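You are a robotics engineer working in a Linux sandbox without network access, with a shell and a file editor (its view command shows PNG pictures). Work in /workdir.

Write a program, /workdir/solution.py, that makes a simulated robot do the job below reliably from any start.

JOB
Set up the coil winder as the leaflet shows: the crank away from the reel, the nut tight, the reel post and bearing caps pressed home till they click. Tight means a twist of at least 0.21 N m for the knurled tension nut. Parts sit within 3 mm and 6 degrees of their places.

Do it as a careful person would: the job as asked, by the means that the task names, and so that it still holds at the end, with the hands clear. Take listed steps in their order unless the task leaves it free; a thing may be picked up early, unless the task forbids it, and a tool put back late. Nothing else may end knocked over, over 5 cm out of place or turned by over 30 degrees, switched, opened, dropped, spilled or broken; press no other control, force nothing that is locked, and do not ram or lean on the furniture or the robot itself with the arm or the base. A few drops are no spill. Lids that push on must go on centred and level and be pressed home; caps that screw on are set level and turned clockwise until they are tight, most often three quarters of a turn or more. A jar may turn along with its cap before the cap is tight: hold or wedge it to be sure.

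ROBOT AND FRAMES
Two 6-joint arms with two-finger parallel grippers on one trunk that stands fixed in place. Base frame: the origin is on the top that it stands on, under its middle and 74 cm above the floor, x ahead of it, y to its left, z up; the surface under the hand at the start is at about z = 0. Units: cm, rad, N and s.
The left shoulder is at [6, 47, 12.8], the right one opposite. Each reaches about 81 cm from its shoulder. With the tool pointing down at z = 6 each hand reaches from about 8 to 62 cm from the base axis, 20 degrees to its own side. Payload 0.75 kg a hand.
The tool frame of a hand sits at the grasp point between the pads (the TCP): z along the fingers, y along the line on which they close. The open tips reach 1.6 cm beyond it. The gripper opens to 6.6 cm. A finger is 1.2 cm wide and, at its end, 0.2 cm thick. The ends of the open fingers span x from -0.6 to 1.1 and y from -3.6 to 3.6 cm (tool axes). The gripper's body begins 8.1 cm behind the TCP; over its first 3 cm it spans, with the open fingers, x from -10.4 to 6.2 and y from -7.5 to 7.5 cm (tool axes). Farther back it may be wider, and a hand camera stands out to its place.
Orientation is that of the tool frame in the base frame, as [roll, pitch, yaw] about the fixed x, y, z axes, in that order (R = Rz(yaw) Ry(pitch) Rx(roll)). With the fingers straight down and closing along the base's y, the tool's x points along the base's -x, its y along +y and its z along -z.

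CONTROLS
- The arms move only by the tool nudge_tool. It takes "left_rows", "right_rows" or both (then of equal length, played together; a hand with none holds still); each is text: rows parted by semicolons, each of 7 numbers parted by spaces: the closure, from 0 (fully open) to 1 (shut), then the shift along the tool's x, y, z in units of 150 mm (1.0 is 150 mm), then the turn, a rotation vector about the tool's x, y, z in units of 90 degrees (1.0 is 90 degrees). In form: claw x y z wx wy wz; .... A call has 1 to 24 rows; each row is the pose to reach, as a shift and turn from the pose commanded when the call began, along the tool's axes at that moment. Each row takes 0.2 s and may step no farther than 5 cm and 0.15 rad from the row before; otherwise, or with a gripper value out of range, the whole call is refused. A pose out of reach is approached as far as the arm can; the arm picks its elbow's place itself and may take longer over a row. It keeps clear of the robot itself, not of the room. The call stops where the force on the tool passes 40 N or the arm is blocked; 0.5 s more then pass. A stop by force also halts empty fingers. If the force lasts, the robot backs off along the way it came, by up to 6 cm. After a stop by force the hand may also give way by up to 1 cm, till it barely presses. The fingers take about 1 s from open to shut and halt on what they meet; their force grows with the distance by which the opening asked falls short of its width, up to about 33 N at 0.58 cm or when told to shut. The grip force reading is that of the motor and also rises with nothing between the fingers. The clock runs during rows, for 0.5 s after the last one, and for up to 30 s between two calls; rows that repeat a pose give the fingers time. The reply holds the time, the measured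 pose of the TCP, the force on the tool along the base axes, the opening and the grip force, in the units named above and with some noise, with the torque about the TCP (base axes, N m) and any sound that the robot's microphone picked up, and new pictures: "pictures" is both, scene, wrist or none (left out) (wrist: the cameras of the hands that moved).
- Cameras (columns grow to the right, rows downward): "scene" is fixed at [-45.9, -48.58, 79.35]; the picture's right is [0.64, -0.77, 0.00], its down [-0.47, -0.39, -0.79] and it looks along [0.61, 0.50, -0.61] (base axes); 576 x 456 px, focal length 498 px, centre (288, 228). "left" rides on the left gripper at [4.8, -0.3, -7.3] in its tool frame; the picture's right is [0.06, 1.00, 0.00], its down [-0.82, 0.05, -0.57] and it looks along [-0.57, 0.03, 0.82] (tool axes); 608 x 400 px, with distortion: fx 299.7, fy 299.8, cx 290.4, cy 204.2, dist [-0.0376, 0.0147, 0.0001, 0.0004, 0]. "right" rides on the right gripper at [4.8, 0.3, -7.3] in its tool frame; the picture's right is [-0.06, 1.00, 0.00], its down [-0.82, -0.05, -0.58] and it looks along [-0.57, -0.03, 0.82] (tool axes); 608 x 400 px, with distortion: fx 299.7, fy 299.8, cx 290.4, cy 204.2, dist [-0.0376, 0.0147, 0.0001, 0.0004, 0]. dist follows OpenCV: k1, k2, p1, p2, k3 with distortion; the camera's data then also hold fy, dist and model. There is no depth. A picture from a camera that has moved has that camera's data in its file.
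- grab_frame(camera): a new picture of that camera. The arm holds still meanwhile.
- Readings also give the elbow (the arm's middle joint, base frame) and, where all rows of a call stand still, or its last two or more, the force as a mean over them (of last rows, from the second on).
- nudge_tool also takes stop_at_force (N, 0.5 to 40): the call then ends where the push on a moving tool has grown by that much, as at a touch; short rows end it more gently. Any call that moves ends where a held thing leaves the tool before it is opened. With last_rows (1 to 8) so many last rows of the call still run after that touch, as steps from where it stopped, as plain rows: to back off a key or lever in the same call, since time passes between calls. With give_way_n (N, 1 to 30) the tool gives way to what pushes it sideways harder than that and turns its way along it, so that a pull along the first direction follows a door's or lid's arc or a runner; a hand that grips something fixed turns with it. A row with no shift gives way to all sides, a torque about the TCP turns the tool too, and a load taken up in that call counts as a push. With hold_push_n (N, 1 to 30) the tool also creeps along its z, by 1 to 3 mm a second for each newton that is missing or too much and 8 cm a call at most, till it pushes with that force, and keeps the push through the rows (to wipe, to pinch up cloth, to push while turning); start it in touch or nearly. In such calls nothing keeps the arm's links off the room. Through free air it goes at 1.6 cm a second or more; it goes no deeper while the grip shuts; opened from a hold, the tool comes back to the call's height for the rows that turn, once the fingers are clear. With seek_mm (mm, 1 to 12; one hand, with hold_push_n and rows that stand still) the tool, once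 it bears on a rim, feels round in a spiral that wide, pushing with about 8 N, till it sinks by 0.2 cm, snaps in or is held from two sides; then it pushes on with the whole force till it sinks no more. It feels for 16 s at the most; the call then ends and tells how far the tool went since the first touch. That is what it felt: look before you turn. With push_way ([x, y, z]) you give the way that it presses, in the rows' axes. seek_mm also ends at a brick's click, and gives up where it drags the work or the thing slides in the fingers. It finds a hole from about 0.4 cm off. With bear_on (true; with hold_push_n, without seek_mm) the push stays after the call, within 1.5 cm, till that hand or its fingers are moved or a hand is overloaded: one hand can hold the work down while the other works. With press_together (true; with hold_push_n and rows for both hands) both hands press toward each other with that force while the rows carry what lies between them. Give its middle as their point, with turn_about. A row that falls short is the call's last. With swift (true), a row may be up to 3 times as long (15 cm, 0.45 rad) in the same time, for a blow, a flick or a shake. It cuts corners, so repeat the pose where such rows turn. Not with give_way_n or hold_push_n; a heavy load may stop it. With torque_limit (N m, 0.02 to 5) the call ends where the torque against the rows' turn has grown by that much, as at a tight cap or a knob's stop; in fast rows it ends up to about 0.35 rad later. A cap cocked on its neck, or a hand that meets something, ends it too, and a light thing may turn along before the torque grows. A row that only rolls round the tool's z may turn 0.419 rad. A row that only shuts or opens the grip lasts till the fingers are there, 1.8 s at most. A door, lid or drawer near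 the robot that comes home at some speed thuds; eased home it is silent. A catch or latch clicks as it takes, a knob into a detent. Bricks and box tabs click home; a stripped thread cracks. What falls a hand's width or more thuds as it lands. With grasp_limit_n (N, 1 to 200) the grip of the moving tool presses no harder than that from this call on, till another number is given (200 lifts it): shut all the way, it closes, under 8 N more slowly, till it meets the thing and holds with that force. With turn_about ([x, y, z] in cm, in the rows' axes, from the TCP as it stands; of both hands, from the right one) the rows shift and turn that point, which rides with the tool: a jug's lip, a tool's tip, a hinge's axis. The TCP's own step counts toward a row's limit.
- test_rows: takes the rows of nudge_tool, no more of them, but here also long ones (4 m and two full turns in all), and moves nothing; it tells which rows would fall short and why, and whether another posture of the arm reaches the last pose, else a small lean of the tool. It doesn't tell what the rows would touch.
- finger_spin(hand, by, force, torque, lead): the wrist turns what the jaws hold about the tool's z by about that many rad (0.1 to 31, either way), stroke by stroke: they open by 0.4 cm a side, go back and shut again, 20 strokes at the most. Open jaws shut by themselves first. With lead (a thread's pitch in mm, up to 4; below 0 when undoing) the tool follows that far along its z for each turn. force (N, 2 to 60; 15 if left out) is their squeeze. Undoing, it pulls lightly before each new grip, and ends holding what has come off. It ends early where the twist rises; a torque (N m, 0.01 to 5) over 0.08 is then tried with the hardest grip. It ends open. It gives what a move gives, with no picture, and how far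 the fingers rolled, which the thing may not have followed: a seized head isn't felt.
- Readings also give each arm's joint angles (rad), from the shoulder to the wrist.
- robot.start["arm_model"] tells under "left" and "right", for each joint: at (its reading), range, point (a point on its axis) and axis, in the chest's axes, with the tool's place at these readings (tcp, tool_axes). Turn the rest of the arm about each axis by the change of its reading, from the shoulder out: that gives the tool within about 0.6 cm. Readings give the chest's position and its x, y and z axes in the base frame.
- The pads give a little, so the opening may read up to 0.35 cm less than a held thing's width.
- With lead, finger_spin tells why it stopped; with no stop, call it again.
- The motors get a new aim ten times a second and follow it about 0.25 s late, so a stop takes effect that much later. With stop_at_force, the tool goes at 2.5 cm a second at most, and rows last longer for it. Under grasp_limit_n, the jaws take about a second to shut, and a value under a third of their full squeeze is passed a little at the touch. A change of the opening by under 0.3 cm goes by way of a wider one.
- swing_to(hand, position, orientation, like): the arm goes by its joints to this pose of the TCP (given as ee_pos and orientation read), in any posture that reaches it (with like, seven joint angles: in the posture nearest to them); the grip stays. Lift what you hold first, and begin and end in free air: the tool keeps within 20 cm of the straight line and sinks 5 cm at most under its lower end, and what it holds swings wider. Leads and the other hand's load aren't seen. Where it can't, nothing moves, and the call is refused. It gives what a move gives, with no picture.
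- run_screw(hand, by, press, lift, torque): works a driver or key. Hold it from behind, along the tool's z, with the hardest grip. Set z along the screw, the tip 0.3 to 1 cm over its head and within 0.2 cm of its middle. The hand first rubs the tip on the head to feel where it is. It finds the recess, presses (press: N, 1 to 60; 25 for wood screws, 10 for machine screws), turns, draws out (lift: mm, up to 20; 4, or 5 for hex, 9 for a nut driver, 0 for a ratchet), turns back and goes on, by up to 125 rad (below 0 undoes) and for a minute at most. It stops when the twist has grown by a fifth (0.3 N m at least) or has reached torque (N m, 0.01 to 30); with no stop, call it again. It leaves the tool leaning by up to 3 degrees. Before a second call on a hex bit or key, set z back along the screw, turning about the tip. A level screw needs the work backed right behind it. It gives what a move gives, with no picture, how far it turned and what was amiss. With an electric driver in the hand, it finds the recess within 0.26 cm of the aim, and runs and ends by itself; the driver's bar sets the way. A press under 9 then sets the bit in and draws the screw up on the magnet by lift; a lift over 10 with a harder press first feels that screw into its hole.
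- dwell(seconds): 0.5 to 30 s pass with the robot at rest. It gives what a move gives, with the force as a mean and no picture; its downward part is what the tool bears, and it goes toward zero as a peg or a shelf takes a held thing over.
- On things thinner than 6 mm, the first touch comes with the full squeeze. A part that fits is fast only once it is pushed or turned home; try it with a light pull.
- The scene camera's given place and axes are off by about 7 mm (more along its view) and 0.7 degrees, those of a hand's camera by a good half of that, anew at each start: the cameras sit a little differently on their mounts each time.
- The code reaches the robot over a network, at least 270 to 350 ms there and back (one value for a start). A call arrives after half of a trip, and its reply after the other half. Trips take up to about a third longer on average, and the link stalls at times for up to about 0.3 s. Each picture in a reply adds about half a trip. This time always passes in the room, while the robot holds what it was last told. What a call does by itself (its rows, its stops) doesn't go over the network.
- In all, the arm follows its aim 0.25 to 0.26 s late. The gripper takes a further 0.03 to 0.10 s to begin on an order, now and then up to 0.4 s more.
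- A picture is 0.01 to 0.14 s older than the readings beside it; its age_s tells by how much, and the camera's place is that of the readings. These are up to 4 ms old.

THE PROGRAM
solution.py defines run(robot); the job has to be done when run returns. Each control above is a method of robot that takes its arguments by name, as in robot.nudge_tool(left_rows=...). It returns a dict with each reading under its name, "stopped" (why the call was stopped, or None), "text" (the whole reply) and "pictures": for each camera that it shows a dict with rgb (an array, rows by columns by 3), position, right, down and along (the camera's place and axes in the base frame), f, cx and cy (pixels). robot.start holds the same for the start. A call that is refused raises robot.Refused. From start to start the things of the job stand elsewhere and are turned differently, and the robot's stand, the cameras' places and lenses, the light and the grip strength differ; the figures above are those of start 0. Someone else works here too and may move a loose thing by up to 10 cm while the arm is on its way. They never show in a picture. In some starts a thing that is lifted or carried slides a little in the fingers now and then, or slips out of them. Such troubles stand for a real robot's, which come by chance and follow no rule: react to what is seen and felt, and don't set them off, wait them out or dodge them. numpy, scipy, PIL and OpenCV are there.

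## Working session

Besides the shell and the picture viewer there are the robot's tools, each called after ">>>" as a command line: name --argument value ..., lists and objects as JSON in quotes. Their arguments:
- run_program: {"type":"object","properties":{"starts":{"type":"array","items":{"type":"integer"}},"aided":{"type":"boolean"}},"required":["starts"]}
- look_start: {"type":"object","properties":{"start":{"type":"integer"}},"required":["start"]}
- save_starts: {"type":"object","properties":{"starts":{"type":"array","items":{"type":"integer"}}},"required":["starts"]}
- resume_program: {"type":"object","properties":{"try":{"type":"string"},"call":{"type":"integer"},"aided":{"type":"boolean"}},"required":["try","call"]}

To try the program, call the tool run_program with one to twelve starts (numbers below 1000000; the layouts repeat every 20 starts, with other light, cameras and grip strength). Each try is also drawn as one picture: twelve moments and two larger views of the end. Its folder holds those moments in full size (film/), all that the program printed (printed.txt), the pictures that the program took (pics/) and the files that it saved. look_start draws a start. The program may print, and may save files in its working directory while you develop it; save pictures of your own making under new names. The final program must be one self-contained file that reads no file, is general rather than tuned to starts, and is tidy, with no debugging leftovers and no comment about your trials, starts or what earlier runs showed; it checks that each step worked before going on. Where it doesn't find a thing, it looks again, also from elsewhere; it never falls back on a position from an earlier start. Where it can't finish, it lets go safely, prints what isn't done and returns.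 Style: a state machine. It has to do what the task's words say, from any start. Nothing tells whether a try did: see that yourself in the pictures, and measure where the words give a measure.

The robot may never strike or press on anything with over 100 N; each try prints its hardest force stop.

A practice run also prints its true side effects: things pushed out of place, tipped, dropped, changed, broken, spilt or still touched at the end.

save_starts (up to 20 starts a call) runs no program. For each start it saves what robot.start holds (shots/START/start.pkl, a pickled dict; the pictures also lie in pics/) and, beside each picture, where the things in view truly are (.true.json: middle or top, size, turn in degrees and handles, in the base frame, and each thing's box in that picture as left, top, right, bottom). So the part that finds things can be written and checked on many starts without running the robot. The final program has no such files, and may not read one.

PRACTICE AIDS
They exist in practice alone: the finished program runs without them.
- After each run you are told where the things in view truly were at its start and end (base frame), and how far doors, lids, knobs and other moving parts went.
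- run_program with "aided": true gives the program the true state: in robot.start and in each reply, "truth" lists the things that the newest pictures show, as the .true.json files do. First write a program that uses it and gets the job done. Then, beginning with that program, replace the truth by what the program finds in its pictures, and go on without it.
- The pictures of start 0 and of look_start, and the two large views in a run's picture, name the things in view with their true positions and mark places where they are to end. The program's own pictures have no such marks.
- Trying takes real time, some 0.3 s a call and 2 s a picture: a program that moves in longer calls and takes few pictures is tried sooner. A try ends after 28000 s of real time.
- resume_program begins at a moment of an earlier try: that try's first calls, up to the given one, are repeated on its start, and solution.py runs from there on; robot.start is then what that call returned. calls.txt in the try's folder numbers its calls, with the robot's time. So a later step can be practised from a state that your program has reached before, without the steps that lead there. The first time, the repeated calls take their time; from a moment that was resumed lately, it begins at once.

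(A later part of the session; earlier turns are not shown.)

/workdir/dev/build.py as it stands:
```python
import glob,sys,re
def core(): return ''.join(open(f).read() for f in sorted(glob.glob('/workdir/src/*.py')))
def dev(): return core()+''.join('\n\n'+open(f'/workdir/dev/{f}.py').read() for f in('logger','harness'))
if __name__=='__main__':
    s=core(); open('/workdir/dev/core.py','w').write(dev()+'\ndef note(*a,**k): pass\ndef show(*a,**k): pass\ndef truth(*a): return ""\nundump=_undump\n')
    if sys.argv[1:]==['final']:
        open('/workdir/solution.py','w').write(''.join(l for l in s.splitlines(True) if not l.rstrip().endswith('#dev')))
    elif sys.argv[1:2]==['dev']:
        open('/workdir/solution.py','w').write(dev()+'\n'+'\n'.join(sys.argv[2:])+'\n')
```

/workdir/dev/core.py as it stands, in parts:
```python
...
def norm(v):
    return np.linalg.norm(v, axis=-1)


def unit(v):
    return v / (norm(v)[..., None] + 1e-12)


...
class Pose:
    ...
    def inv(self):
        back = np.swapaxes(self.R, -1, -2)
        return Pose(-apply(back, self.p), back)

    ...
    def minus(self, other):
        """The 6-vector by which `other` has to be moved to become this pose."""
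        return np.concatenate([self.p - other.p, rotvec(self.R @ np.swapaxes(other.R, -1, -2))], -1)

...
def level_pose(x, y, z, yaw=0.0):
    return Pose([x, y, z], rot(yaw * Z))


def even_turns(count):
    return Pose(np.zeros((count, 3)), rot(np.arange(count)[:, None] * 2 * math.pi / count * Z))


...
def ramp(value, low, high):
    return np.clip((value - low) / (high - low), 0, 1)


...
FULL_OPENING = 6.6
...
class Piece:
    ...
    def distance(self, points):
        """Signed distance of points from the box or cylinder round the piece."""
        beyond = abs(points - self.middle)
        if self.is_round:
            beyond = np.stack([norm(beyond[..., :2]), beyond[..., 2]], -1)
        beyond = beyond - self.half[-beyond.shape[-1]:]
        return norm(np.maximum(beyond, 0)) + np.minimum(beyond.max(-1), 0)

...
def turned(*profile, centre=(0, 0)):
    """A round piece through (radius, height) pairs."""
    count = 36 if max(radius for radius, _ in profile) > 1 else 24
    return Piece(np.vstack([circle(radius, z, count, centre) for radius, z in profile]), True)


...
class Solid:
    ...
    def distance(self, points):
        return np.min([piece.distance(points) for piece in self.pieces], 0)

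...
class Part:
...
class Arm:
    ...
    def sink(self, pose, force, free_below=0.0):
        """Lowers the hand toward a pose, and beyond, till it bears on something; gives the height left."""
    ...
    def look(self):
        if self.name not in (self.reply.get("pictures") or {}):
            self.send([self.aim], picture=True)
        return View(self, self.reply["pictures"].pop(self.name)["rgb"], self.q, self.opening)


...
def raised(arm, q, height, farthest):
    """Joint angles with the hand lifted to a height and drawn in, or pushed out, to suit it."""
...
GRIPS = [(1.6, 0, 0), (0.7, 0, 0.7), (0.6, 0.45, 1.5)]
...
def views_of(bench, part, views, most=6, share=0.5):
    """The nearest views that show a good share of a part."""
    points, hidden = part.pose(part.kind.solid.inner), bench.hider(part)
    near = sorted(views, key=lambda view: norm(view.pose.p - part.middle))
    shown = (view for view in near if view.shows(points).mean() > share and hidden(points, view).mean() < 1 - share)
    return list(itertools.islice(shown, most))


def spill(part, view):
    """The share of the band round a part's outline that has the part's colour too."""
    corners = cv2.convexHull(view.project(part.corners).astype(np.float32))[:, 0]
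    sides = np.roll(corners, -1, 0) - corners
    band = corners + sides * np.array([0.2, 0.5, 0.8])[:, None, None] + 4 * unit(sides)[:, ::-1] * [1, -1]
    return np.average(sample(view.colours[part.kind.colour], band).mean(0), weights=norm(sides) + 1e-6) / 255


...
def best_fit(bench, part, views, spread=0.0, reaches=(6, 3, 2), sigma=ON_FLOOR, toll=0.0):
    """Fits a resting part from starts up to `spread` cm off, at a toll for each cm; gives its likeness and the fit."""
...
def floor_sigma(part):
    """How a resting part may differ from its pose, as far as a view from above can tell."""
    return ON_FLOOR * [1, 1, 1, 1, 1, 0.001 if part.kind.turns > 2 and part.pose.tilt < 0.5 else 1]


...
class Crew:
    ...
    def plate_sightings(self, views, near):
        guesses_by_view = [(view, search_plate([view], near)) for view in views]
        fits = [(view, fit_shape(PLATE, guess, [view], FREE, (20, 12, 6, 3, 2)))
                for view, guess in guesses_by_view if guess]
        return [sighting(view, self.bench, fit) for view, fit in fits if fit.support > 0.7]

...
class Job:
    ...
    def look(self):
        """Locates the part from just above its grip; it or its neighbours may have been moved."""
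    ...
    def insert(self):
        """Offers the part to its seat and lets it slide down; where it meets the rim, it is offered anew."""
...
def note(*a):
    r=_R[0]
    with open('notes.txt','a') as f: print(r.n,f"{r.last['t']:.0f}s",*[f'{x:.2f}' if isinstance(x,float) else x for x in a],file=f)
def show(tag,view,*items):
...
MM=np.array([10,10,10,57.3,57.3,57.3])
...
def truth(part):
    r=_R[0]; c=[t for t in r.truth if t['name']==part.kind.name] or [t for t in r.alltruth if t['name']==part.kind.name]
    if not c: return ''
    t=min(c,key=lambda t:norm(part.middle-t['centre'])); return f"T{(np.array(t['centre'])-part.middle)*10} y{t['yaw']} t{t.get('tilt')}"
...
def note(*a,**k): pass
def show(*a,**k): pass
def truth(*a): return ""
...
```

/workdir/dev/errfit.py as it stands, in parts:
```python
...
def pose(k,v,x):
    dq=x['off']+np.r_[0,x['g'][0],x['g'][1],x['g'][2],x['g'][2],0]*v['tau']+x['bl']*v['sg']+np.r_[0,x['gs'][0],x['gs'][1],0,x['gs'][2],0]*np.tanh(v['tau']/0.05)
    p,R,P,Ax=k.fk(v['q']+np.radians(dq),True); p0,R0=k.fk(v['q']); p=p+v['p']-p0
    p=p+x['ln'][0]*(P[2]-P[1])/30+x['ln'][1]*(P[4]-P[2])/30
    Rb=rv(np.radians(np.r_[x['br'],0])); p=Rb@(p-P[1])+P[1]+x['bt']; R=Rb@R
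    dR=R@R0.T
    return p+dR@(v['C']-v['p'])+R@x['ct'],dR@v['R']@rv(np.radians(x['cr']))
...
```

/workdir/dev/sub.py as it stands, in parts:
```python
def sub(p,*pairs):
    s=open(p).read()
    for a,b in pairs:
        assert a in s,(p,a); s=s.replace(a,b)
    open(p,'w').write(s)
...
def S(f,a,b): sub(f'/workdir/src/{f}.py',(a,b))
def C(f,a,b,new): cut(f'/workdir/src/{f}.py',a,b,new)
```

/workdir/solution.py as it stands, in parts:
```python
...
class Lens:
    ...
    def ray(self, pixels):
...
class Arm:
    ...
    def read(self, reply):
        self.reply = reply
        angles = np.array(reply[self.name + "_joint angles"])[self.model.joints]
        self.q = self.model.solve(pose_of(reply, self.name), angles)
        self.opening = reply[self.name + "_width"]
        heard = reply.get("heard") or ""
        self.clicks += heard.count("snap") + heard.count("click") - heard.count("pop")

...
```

```bash
cd /workdir && cat nut; cat n; ls runs/029_start90; grep -n -i "twist\|tight" runs/029_start90/printed.txt runs/029_start90/*.txt 2>/dev/null | cut -c1-600 | tail -20; grep -n "#dev" src/*
```

```text
#!/bin/sh
for d in /workdir/runs/$1*; do printf "%s " ${d##*start}; grep -h " stroke \| twist \|twisted" $d/notes.txt | tr -d '[],' | awk '{ if ($3=="stroke") {t=$4; z=$10; if(z>zm)zm=z; if(!om||$5<om)om=$5; n=0} else if ($3=="twist") {n++; a=b; b=$6; f=$4; o=$7; tot+=$4} else {printf "t%s z%.0f op%s n%d turn%.0f last%.0f %s/%s %s; ", t,z,o,n,tot,f,a,b,$4; tot=0} } END {printf "zmax %.0f opmin %s", zm, om}'; echo; done
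#!/bin/sh
# n RUN FROM TO [grep -v pattern]
awk -v a=$2 -v b=$3 '$1>=a && $1<=b' /workdir/runs/$1/notes.txt | grep -v " > ${4:+\|$4}" | sed 's/  */ /g; s/\[ /[/g; s/ \]/]/g' | cut -c1-${W:-170}
calls.txt
ck
dbg
film
film.png
log2.pkl
notes.txt
pics
printed.txt
shown.pkl
solution.py
start.pkl
runs/029_start90/notes.txt:263:489 963s > tighten cpu 101
runs/029_start90/notes.txt:264:493 968s  twist 24.06 19.68 0.14 2.82
runs/029_start90/notes.txt:265:494 970s  twist 29.19 30.84 0.28 2.82
runs/029_start90/notes.txt:266:495 971s  twist 22.81 38.15 0.30 2.82
runs/029_start90/notes.txt:267:496 972s  twist 29.08 32.86 0.27 2.82
runs/029_start90/notes.txt:268:497 974s  twist 23.63 40.62 0.37 2.82
runs/029_start90/notes.txt:269:498 976s  twist 13.40 44.77 0.32 2.82
runs/029_start90/notes.txt:270:499 977s  twist 25.58 34.64 0.25 2.83
runs/029_start90/notes.txt:271:500 978s  twist 35.50 30.47 0.28 2.84
runs/029_start90/notes.txt:272:501 980s  twist 34.71 30.79 0.31 2.84
runs/029_start90/notes.txt:273:502 982s  twist 30.25 32.16 0.25 2.85
runs/029_start90/notes.txt:274:503 983s  twist 32.84 33.45 0.28 2.89
runs/029_start90/notes.txt:275:504 985s  twist 40.82 25.66 0.26 2.89
runs/029_start90/notes.txt:276:505 986s  twist 41.93 24.53 0.21 2.92
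runs/029_start90/notes.txt:277:506 988s  twist 50.05 20.88 0.18 2.93
runs/029_start90/notes.txt:278:507 989s  twist 51.45 19.43 0.11 2.93
runs/029_start90/notes.txt:279:508 991s  twist 53.63 15.80 0.15 2.92
runs/029_start90/notes.txt:280:509 992s twisted True T[2.15 3.37 0.  ] y15.0 t0 [0.77 2.12 8.32]
src/f_arm.py:150:            note(" twist", followed * 1000, (self.q[5] - self.goal[5]) * 1000, self.twist_felt, self.opening)  #dev
src/i_find.py:104:    note("held", np.array([a for a, _ in options]), (view.tool.inv() @ max(options, key=lambda o: o[0])[1].pose).minus(view.tool.inv() @ part.pose) * MM)  #dev
src/i_find.py:105:    show("held " + part.kind.name, view, (part.kind.solid, part.pose), (part.kind.solid, max(options, key=lambda o: o[0])[1].pose))  #dev
src/j_crew.py:53:            note("asked", arm.name, allowed, tool.p, norm((tool.p - arm.model.shoulder)[:2]), tool.R[:, 2], tool.R[:, 1], opening, arm.opening)  #dev
src/j_crew.py:124:                note("gone", part.kind.name, part.middle)  #dev
src/j_crew.py:143:                note("examined", part.kind.name, part.likeness, found.kind.name, found.likeness, found.middle)  #dev
src/j_crew.py:146:            for view in views: show("examine", view, (part.kind.solid, part.pose))  #dev
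src/j_crew.py:164:        note("foot", [round(f.support, 2) for f in fits], [round(wrap(f.pose.yaw / DEG, 90), 1) for f in fits], best.count)  #dev
src/j_crew.py:165:        for view in views: show("foot", view, (POST.solid, best.pose))  #dev
src/k_job.py:58:            note("sightings", arm.name, len(seen), len(views), plate.p)  #dev
src/k_job.py:72:        note("plate", self.bench.pose.p, self.bench.pose.yaw / DEG, np.array([(s.arm.model.tool(s.q) @ s.arm.model.mount @ s.pose).minus(self.bench.pose) for s in sightings]).std(0) * MM)  #dev
src/k_job.py:73:        for p in self.bench.parts: note(" found", p.kind.name, p.likeness, p.middle, p.pose.tilt / DEG, truth(p))  #dev
src/k_job.py:102:        m = self.move; note("== plan", m.part.kind.name, m.arm.name, m.cost, m.width, m.opening, "lean", 180 - (m.source @ m.hold).tilt / DEG, 180 - (m.target @ m.hold).tilt / DEG, m.to_seat, m.target.p)  #dev
src/k_job.py:115:        note("lose", part.kind.name, part.middle)  #dev
src/k_job.py:132:        for p in self.bench.loose(): note(" has", p.kind.name, p.likeness, p.middle, p.pose.tilt / DEG, truth(p))  #dev
src/k_job.py:140:        note("look", score, fit.count, fit.pose.minus(part.pose) * MM, truth(Part(part.kind, fit.pose))); show("look " + part.kind.name, view, (part.kind.solid, fit.pose))  #dev
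src/k_job.py:166:        note("between", score, fit.count, fit.pose.minus(part.pose) * MM, truth(part)); show("between " + part.kind.name, view, (part.kind.solid, fit.pose))  #dev
src/k_job.py:172:        note("closed", arm.opening, arm.reply[arm.name + "_grasp_force"], arm.tool.minus(tool) * MM)  #dev
src/k_job.py:190:        note("expected", truth(part), "lean", 180 - view.tool.tilt / DEG, view.tool.R[:, 2], arm.opening)  #dev
src/k_job.py:203:        note("plate", plate.support, plate.count, self.seat.minus(move.target) * MM)  #dev
src/k_job.py:211:        note("set down", height)  #dev
src/k_job.py:232:        note("settled", arm.tool.minus(tool + (depth + 0.25) * Z) * MM)  #dev
src/k_job.py:235:            note("sunk", height, arm.tool.minus(tool) * MM, arm.reply[arm.name + "_force"], arm.clicks)  #dev
src/k_job.py:255:            note("pressed", (arm.tool @ arm.held).minus(self.seat) * MM, arm.reply[arm.name + "_force"], arm.clicks)  #dev
src/k_job.py:259:        note("pressed", (arm.tool @ arm.held).minus(self.seat) * MM, arm.reply[arm.name + "_force"], arm.clicks)  #dev
src/k_job.py:270:            note("check", score, fit.count, fit.pose.minus(part.pose) * MM, truth(part)); show("check " + part.kind.name, views[-1], (part.kind.solid, fit.pose))  #dev
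src/k_job.py:324:            note("stroke", self.nut_turns, arm.opening, (arm.q - arm.goal)[5] * 1000, arm.twist_felt, (arm.tool(PAD) - nut.pose.p) * 10, arm.reply[arm.name + "_force"])  #dev
src/k_job.py:337:        arm.look(); note("twisted", tight, truth(self.move.part), (arm.tool(PAD) - self.move.part.pose.p) * 10)  #dev
src/k_job.py:400:    job, state = resume(robot, job, state)  #dev
src/k_job.py:402:        checkpoint(job, state)  #dev
src/k_job.py:407:            note("SETBACK", state.__name__, setback)  #dev
```

```bash
cd /workdir && ls runs/029_start92 runs/029_start92/film; awk 'length>120 {print FILENAME": "FNR": "length}' solution.py; python3 -m pyflakes solution.py 2>&1 | head; ./py -m pyflakes solution.py 2>&1 | head
```

```text
runs/029_start92:
calls.txt
ck
dbg
film
film.png
log2.pkl
notes.txt
pics
printed.txt
shown.pkl
solution.py
start.pkl

runs/029_start92/film:
00_0s.png
01_38s.png
02_74s.png
03_118s.png
04_194s.png
05_279s.png
06_434s.png
07_599s.png
08_776s.png
09_908s.png
10_1060s.png
11_1193s.png
solution.py: 1074: 121
solution.py: 1164: 127
solution.py: 1230: 122
solution.py: 1347: 125
solution.py: 1592: 122
solution.py: 1689: 125
python3.13: No module named pyflakes
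python3.13: No module named pyflakes
```

View /workdir/runs/029_start92/film.png

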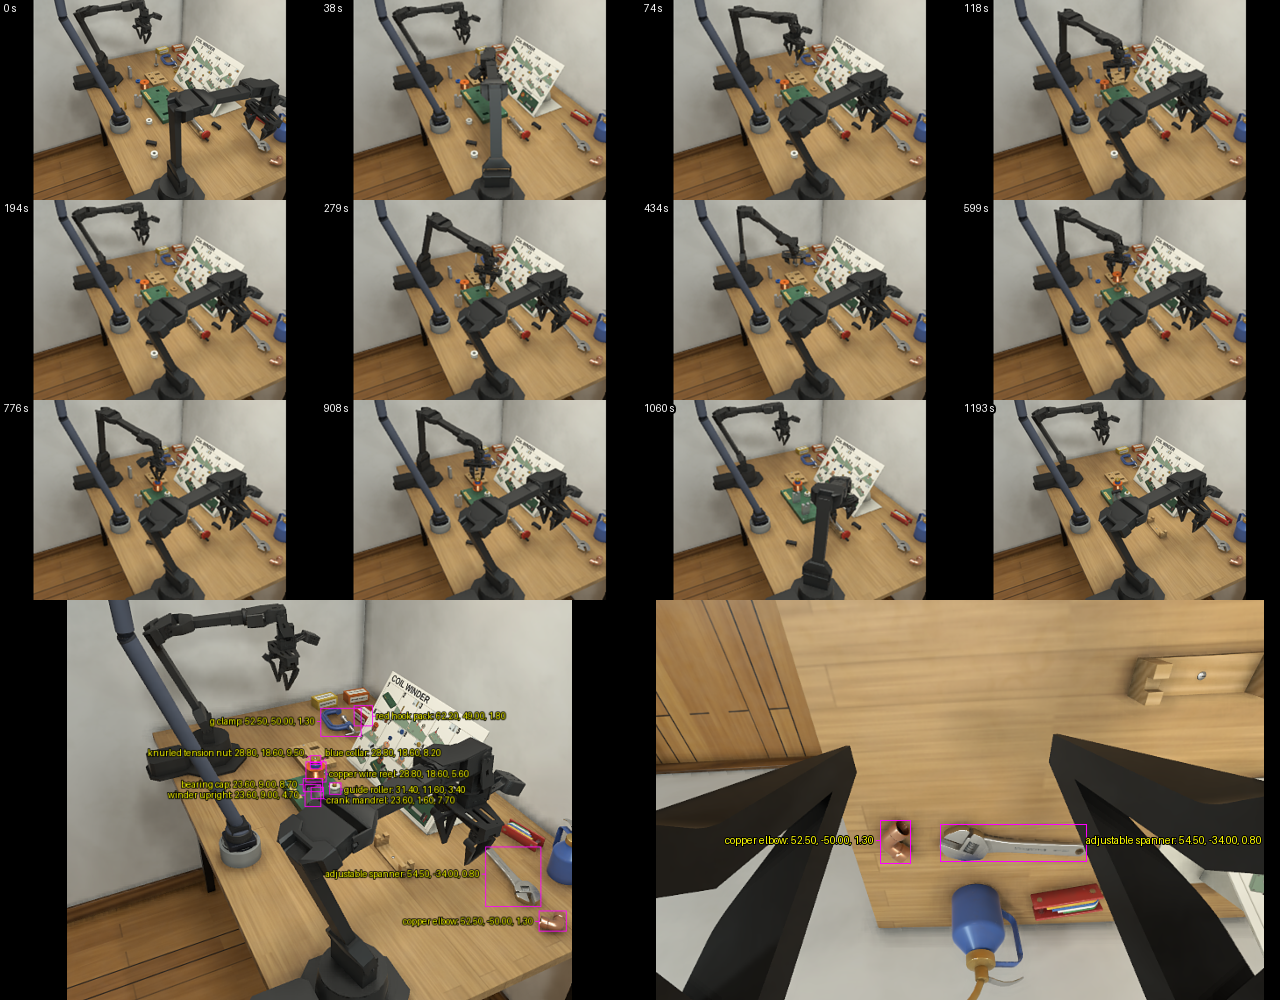

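```bash
cd /workdir && tail -22 runs/029_start92/notes.txt | cut -c1-200; cat runs/029_start92/printed.txt | tail -5
```

```text
639 1146s == plan bearing cap right -0.00 4.80 6.40 lean 0.01 0.00 True [23.71 -2.42  7.8 ]
639 1146s > look cpu 86
640 1151s look 0.70 156 [-0.89  0.38  0.   -0.    0.   -0.33] T[ 0.5   1.43 -0.  ] y-168.0 t0
640 1151s > pick cpu 86
647 1159s between 0.69 156 [-0.05  0.01  0.02  0.   -0.    0.02] T[ 0.5   1.43 -0.  ] y-168.0 t0
649 1163s closed 4.74 29.20 [-0.07  0.44 -0.03  0.06 -0.11 -0.05]
650 1165s > carry cpu 86
651 1170s expected T[-1.1  -0.53 -0.37] y90.0 t0 lean 0.47 [ 0.    0.01 -1.  ] 4.74
651 1170s held [ 0.04  0.04  0.62  0.63  0.61  0.61  0.85  0.85  0.62  0.62  0.48  0.48  0.01  0.09  0.03  0.03  0.01  0.01  0.01  0.02 -0.03 -0.01 -0.07 -0.1  -0.09 -0.1  -0.09 -0.11] [ 0.17 -0.   -0
651 1170s plate 0.98 56 [ 0.15  0.32  0.   -0.   -0.   -0.01]
651 1170s > insert cpu 86
655 1175s settled [-0.59 -0.09 -1.27  0.01  0.04  0.08]
659 1179s HEARD snap
661 1182s sunk 0.01 [-0.07  0.12  0.12  0.13 -0.08  0.06] [-2.5, -6.1, 5.6] 1
661 1182s > press cpu 86
662 1183s pressed [-0.13  0.03  0.1   0.3  -0.08  0.05] [-0.3, -0.5, 7.7] 1
662 1183s pressed [-0.13  0.03  0.1   0.3  -0.08  0.05] [-0.3, -0.5, 7.7] 1
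665 1187s > check cpu 86
666 1189s check 0.67 156 [ 0.22  0.6   0.78  2.17 -0.24 -0.13] T[-1.08  0.24  0.  ] y90.0 t0
666 1189s > advance cpu 87
666 1189s > choose cpu 87
666 1189s > finish cpu 87
The coil winder is set up.
```

```bash
cd /workdir && cat > dev/lint.py <<'EOF'
import ast,re,sys,collections
src=open('/workdir/solution.py').read(); t=ast.parse(src)
words=collections.Counter(re.findall(r'[A-Za-z_]\w*',re.sub(r'""".*?"""|#[^\n]*','',src,flags=re.S)))
for n in ast.walk(t):
    if isinstance(n,(ast.FunctionDef,ast.ClassDef)) and words[n.name]<2 and not n.name.startswith('__'): print('unused def',n.name,n.lineno)
    if isinstance(n,ast.FunctionDef):
        st={x.id for x in ast.walk(n) if isinstance(x,ast.Name) and isinstance(x.ctx,ast.Store)}|{a.arg for a in n.args.args}
        ld={x.id for x in ast.walk(n) if isinstance(x,ast.Name) and isinstance(x.ctx,ast.Load)}
        for v in st-ld-{'_','self'}: print('unused local',n.name,v,n.lineno)
        if n.end_lineno-n.lineno>35: print('long',n.name,n.end_lineno-n.lineno)
for n in t.body:
    if isinstance(n,ast.Assign):
        for x in ast.walk(n):
            if isinstance(x,ast.Name) and isinstance(x.ctx,ast.Store) and words[x.id]<2: print('unused const',x.id)
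    if isinstance(n,(ast.Import,ast.ImportFrom)):
        for a in n.names:
            if words[a.asname or a.name]<2: print('unused import',a.name)
sa={x.attr for x in ast.walk(t) if isinstance(x,ast.Attribute) and isinstance(x.ctx,ast.Store)}
la={x.attr for x in ast.walk(t) if isinstance(x,ast.Attribute) and isinstance(x.ctx,ast.Load)}
print('attrs never read',sa-la)
import builtins
defined={x.id for x in ast.walk(t) if isinstance(x,ast.Name) and isinstance(x.ctx,ast.Store)}|{n.name for n in ast.walk(t) if isinstance(n,(ast.FunctionDef,ast.ClassDef,ast.ExceptHandler))}|{a.arg for a in ast.walk(t) if isinstance(a,ast.arg)}|{a.asname or a.name for a in ast.walk(t) if isinstance(a,ast.alias)}|set(dir(builtins))
print('undefined',{x.id for x in ast.walk(t) if isinstance(x,ast.Name)}-defined)
for i,l in enumerate(src.splitlines(),1):
    if len(l)>120: print(i,len(l),l)
EOF
python3 dev/lint.py; cat dev/sub.py
```

```text
unused def run 2010
unused def on_plane 250
unused local edges _eye 341
unused local pick fit 1777
unused local set_down height 1827
attrs never read set()
undefined set()
1074 121     detours = [[]] + [[first, raised(arm, first, *over), raised(arm, last, *over), last] for first, last in (ends, above)
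1164 127             opening, hands = min(width + spare, FULL_OPENING), tools + -back * unit(tools.R[..., 2] * [1, 1, 0.01]) * [1, 1, 0]
1230 122     from_seat = [part.kind.solid.distance((seat[0].inv() @ other.pose)(other.kind.solid.inner)).min() for other in others]
1347 125     return float(fit.support * ramp(share, 0.1, 0.65) * (1 - np.mean([spill(Part(kind, fit.pose), view) for view in views])))
1592 122             near = [view for view in views_of(self.bench, part, views, share=0.8) if norm(view.pose.p - part.middle) < 30]
1689 125             seen = max((self.crew.plate_sightings(views, plate @ level_pose(0, 0, 0, yaw)) for yaw in (0, math.pi)), key=len)
def sub(p,*pairs):
    s=open(p).read()
    for a,b in pairs:
        assert a in s,(p,a); s=s.replace(a,b)
    open(p,'w').write(s)
def cut(p,a,b,new):
    s=open(p).read(); i=s.index(a); j=s.index(b,i+1) if b else len(s); open(p,'w').write(s[:i]+new+s[j:])
def S(f,a,b): sub(f'/workdir/src/{f}.py',(a,b))
def C(f,a,b,new): cut(f'/workdir/src/{f}.py',a,b,new)
```

```bash
cd /workdir && cp -r src /tmp/src_bak4 && grep -n "on_plane" -r dev/*.py | grep -v core.py | cut -c1-80; python3 - <<'EOF'
import sys; sys.path.insert(0,'dev')
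from sub import *
C('b_camera','\n    def on_plane','\n\n@dataclass\nclass Fit','')
S('g_bench','''    detours = [[]] + [[first, raised(arm, first, *over), raised(arm, last, *over), last] for first, last in (ends, above)
                      for over in ((13, 60), (18, 60), (24, 60), (24, 40), (30, 32))]
''','''    detours = [[]] + [[first, raised(arm, first, *over), raised(arm, last, *over), last]
                      for first, last in (ends, above) for over in OVERPASSES]
''')
S('g_bench','''GUARDED = turned((9.4, -13), (9.4, -5.4))
''','''GUARDED = turned((9.4, -13), (9.4, -5.4))
# Ways over things: the hand's least height, and the wrist's greatest distance from the shoulder.
OVERPASSES = ((13, 60), (18, 60), (24, 60), (24, 40), (30, 32))
''')
S('h_plan','''        options = []
        for spare, back, penalty in GRIPS:
            opening, hands = min(width + spare, FULL_OPENING), tools + -back * unit(tools.R[..., 2] * [1, 1, 0.01]) * [1, 1, 0]
''','''        options, backward = [], unit(tools.R[..., 2] * [1, 1, 0.01]) * [-1, -1, 0]
        for spare, back, penalty in GRIPS:
            opening, hands = min(width + spare, FULL_OPENING), tools + back * backward
''')
S('h_plan','''    from_seat = [part.kind.solid.distance((seat[0].inv() @ other.pose)(other.kind.solid.inner)).min() for other in others]
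''','''    from_seat = [part.kind.solid.distance((seat[0].inv() @ other.pose)(other.kind.solid.inner)).min()
                 for other in others]
''')
S('i_find','''    return float(fit.support * ramp(share, 0.1, 0.65) * (1 - np.mean([spill(Part(kind, fit.pose), view) for view in views])))
''','''    spilt = np.mean([spill(Part(kind, fit.pose), view) for view in views])
    return float(fit.support * ramp(share, 0.1, 0.65) * (1 - spilt))
''')
S('j_crew','''            near = [view for view in views_of(self.bench, part, views, share=0.8) if norm(view.pose.p - part.middle) < 30]
''','''            near = [view for view in views_of(self.bench, part, views, share=0.8)
                    if norm(view.pose.p - part.middle) < 30]
''')
S('k_job','''            seen = max((self.crew.plate_sightings(views, plate @ level_pose(0, 0, 0, yaw)) for yaw in (0, math.pi)), key=len)
''','''            seen = max((self.crew.plate_sightings(views, guess) for guess in plate @ even_turns(2)), key=len)
''')
S('k_job','''        view = arm.look()
        score, fit = best_fit(self.bench, part, [view], 0, (8, 3, 2), floor_sigma(part) * [0.1, 0.1, 1, 1, 1, 0.1])
        note("between", score, fit.count, fit.pose.minus(part.pose) * MM, truth(part)); show("between " + part.kind.name, view, (part.kind.solid, fit.pose))  #dev
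''','''        score, _ = best_fit(self.bench, part, [arm.look()], 0, (8, 3, 2), floor_sigma(part) * [0.1, 0.1, 1, 1, 1, 0.1])
        note("between", score, truth(part))  #dev
''')
S('k_job','''        height = arm.sink(tool, 2)
        note("set down", height)  #dev
''','''        arm.sink(tool, 2)
''')
EOF
python3 dev/build.py final && python3 dev/lint.py && sed -n 240,256p solution.py && ./py -c "
import solution as s, numpy as np
p=s.level_pose(1,2,3,0.3)
for g in p@s.even_turns(2): print(g.p,g.yaw)
"
```

```text
unused def run 2010
unused def ray 133
unused local edges _eye 337
attrs never read set()
undefined set()
    def local(self, points):
        return (points - self.pose.p) @ self.pose.R

    def project(self, points):
        return self.lens.project(self.local(points))

    def shows(self, points):
        local = self.local(points)
        return (sample(self.free, self.lens.project(local)) == 255) & (local[..., 2] > 2)


@dataclass
class Fit:
    """A shape's pose as fitted to pictures; `support` is the share of its edges that were found."""
    pose: Pose
    support: float
    count: int
[1. 2. 3.] 0.30000000000000004
[1. 2. 3.] -2.8415926535897933
```

```bash
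cd /workdir && python3 - <<'EOF'
import sys; sys.path.insert(0,'dev')
from sub import *
C('b_camera','\n    def ray(','\n\ndef sample','')
S('k_job','except (Setback, robot.Refused) as setback','except (Setback, ValueError, robot.Refused) as setback')
EOF
python3 dev/build.py final && python3 dev/lint.py && sed -n 120,140p solution.py && grep -n "note(\|show(\|truth\|open(\|#dev" solution.py; md5sum solution.py
```

```text
unused def run 2002
unused local edges _eye 329
attrs never read set()
undefined set()
        self.dist = np.array(picture.get("dist", np.zeros(5)), float)
        self.shape = picture["rgb"].shape[:2]

    def project(self, points):
        flat = np.clip(points[..., :2] / np.maximum(points[..., 2:], 0.2), -3, 3)
        x, y = flat[..., 0], flat[..., 1]
        k1, k2, p1, p2, k3 = self.dist
        r2 = np.minimum(x * x + y * y, 2.0)
        gain = 1 + r2 * (k1 + r2 * (k2 + r2 * k3))
        bent = np.stack([x * gain + 2 * p1 * x * y + p2 * (r2 + 2 * x * x),
                         y * gain + 2 * p2 * x * y + p1 * (r2 + 2 * y * y)], -1)
        return bent * self.focal + self.centre


def sample(image, pixels):
    """Bilinear samples of an image, zero outside it."""
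    flat = np.asarray(pixels, np.float32).reshape(-1, 2)
    grid = np.zeros((len(flat) // 1024 + 1, 1024, 2), np.float32)
    grid.reshape(-1, 2)[:len(flat)] = flat
    values = cv2.remap(image, grid, None, cv2.INTER_LINEAR)
    return values.reshape((-1,) + image.shape[2:])[:len(flat)].reshape(pixels.shape[:-1] + image.shape[2:])
80bc18ac4e76351c0b867f25696a2b24  solution.py
```

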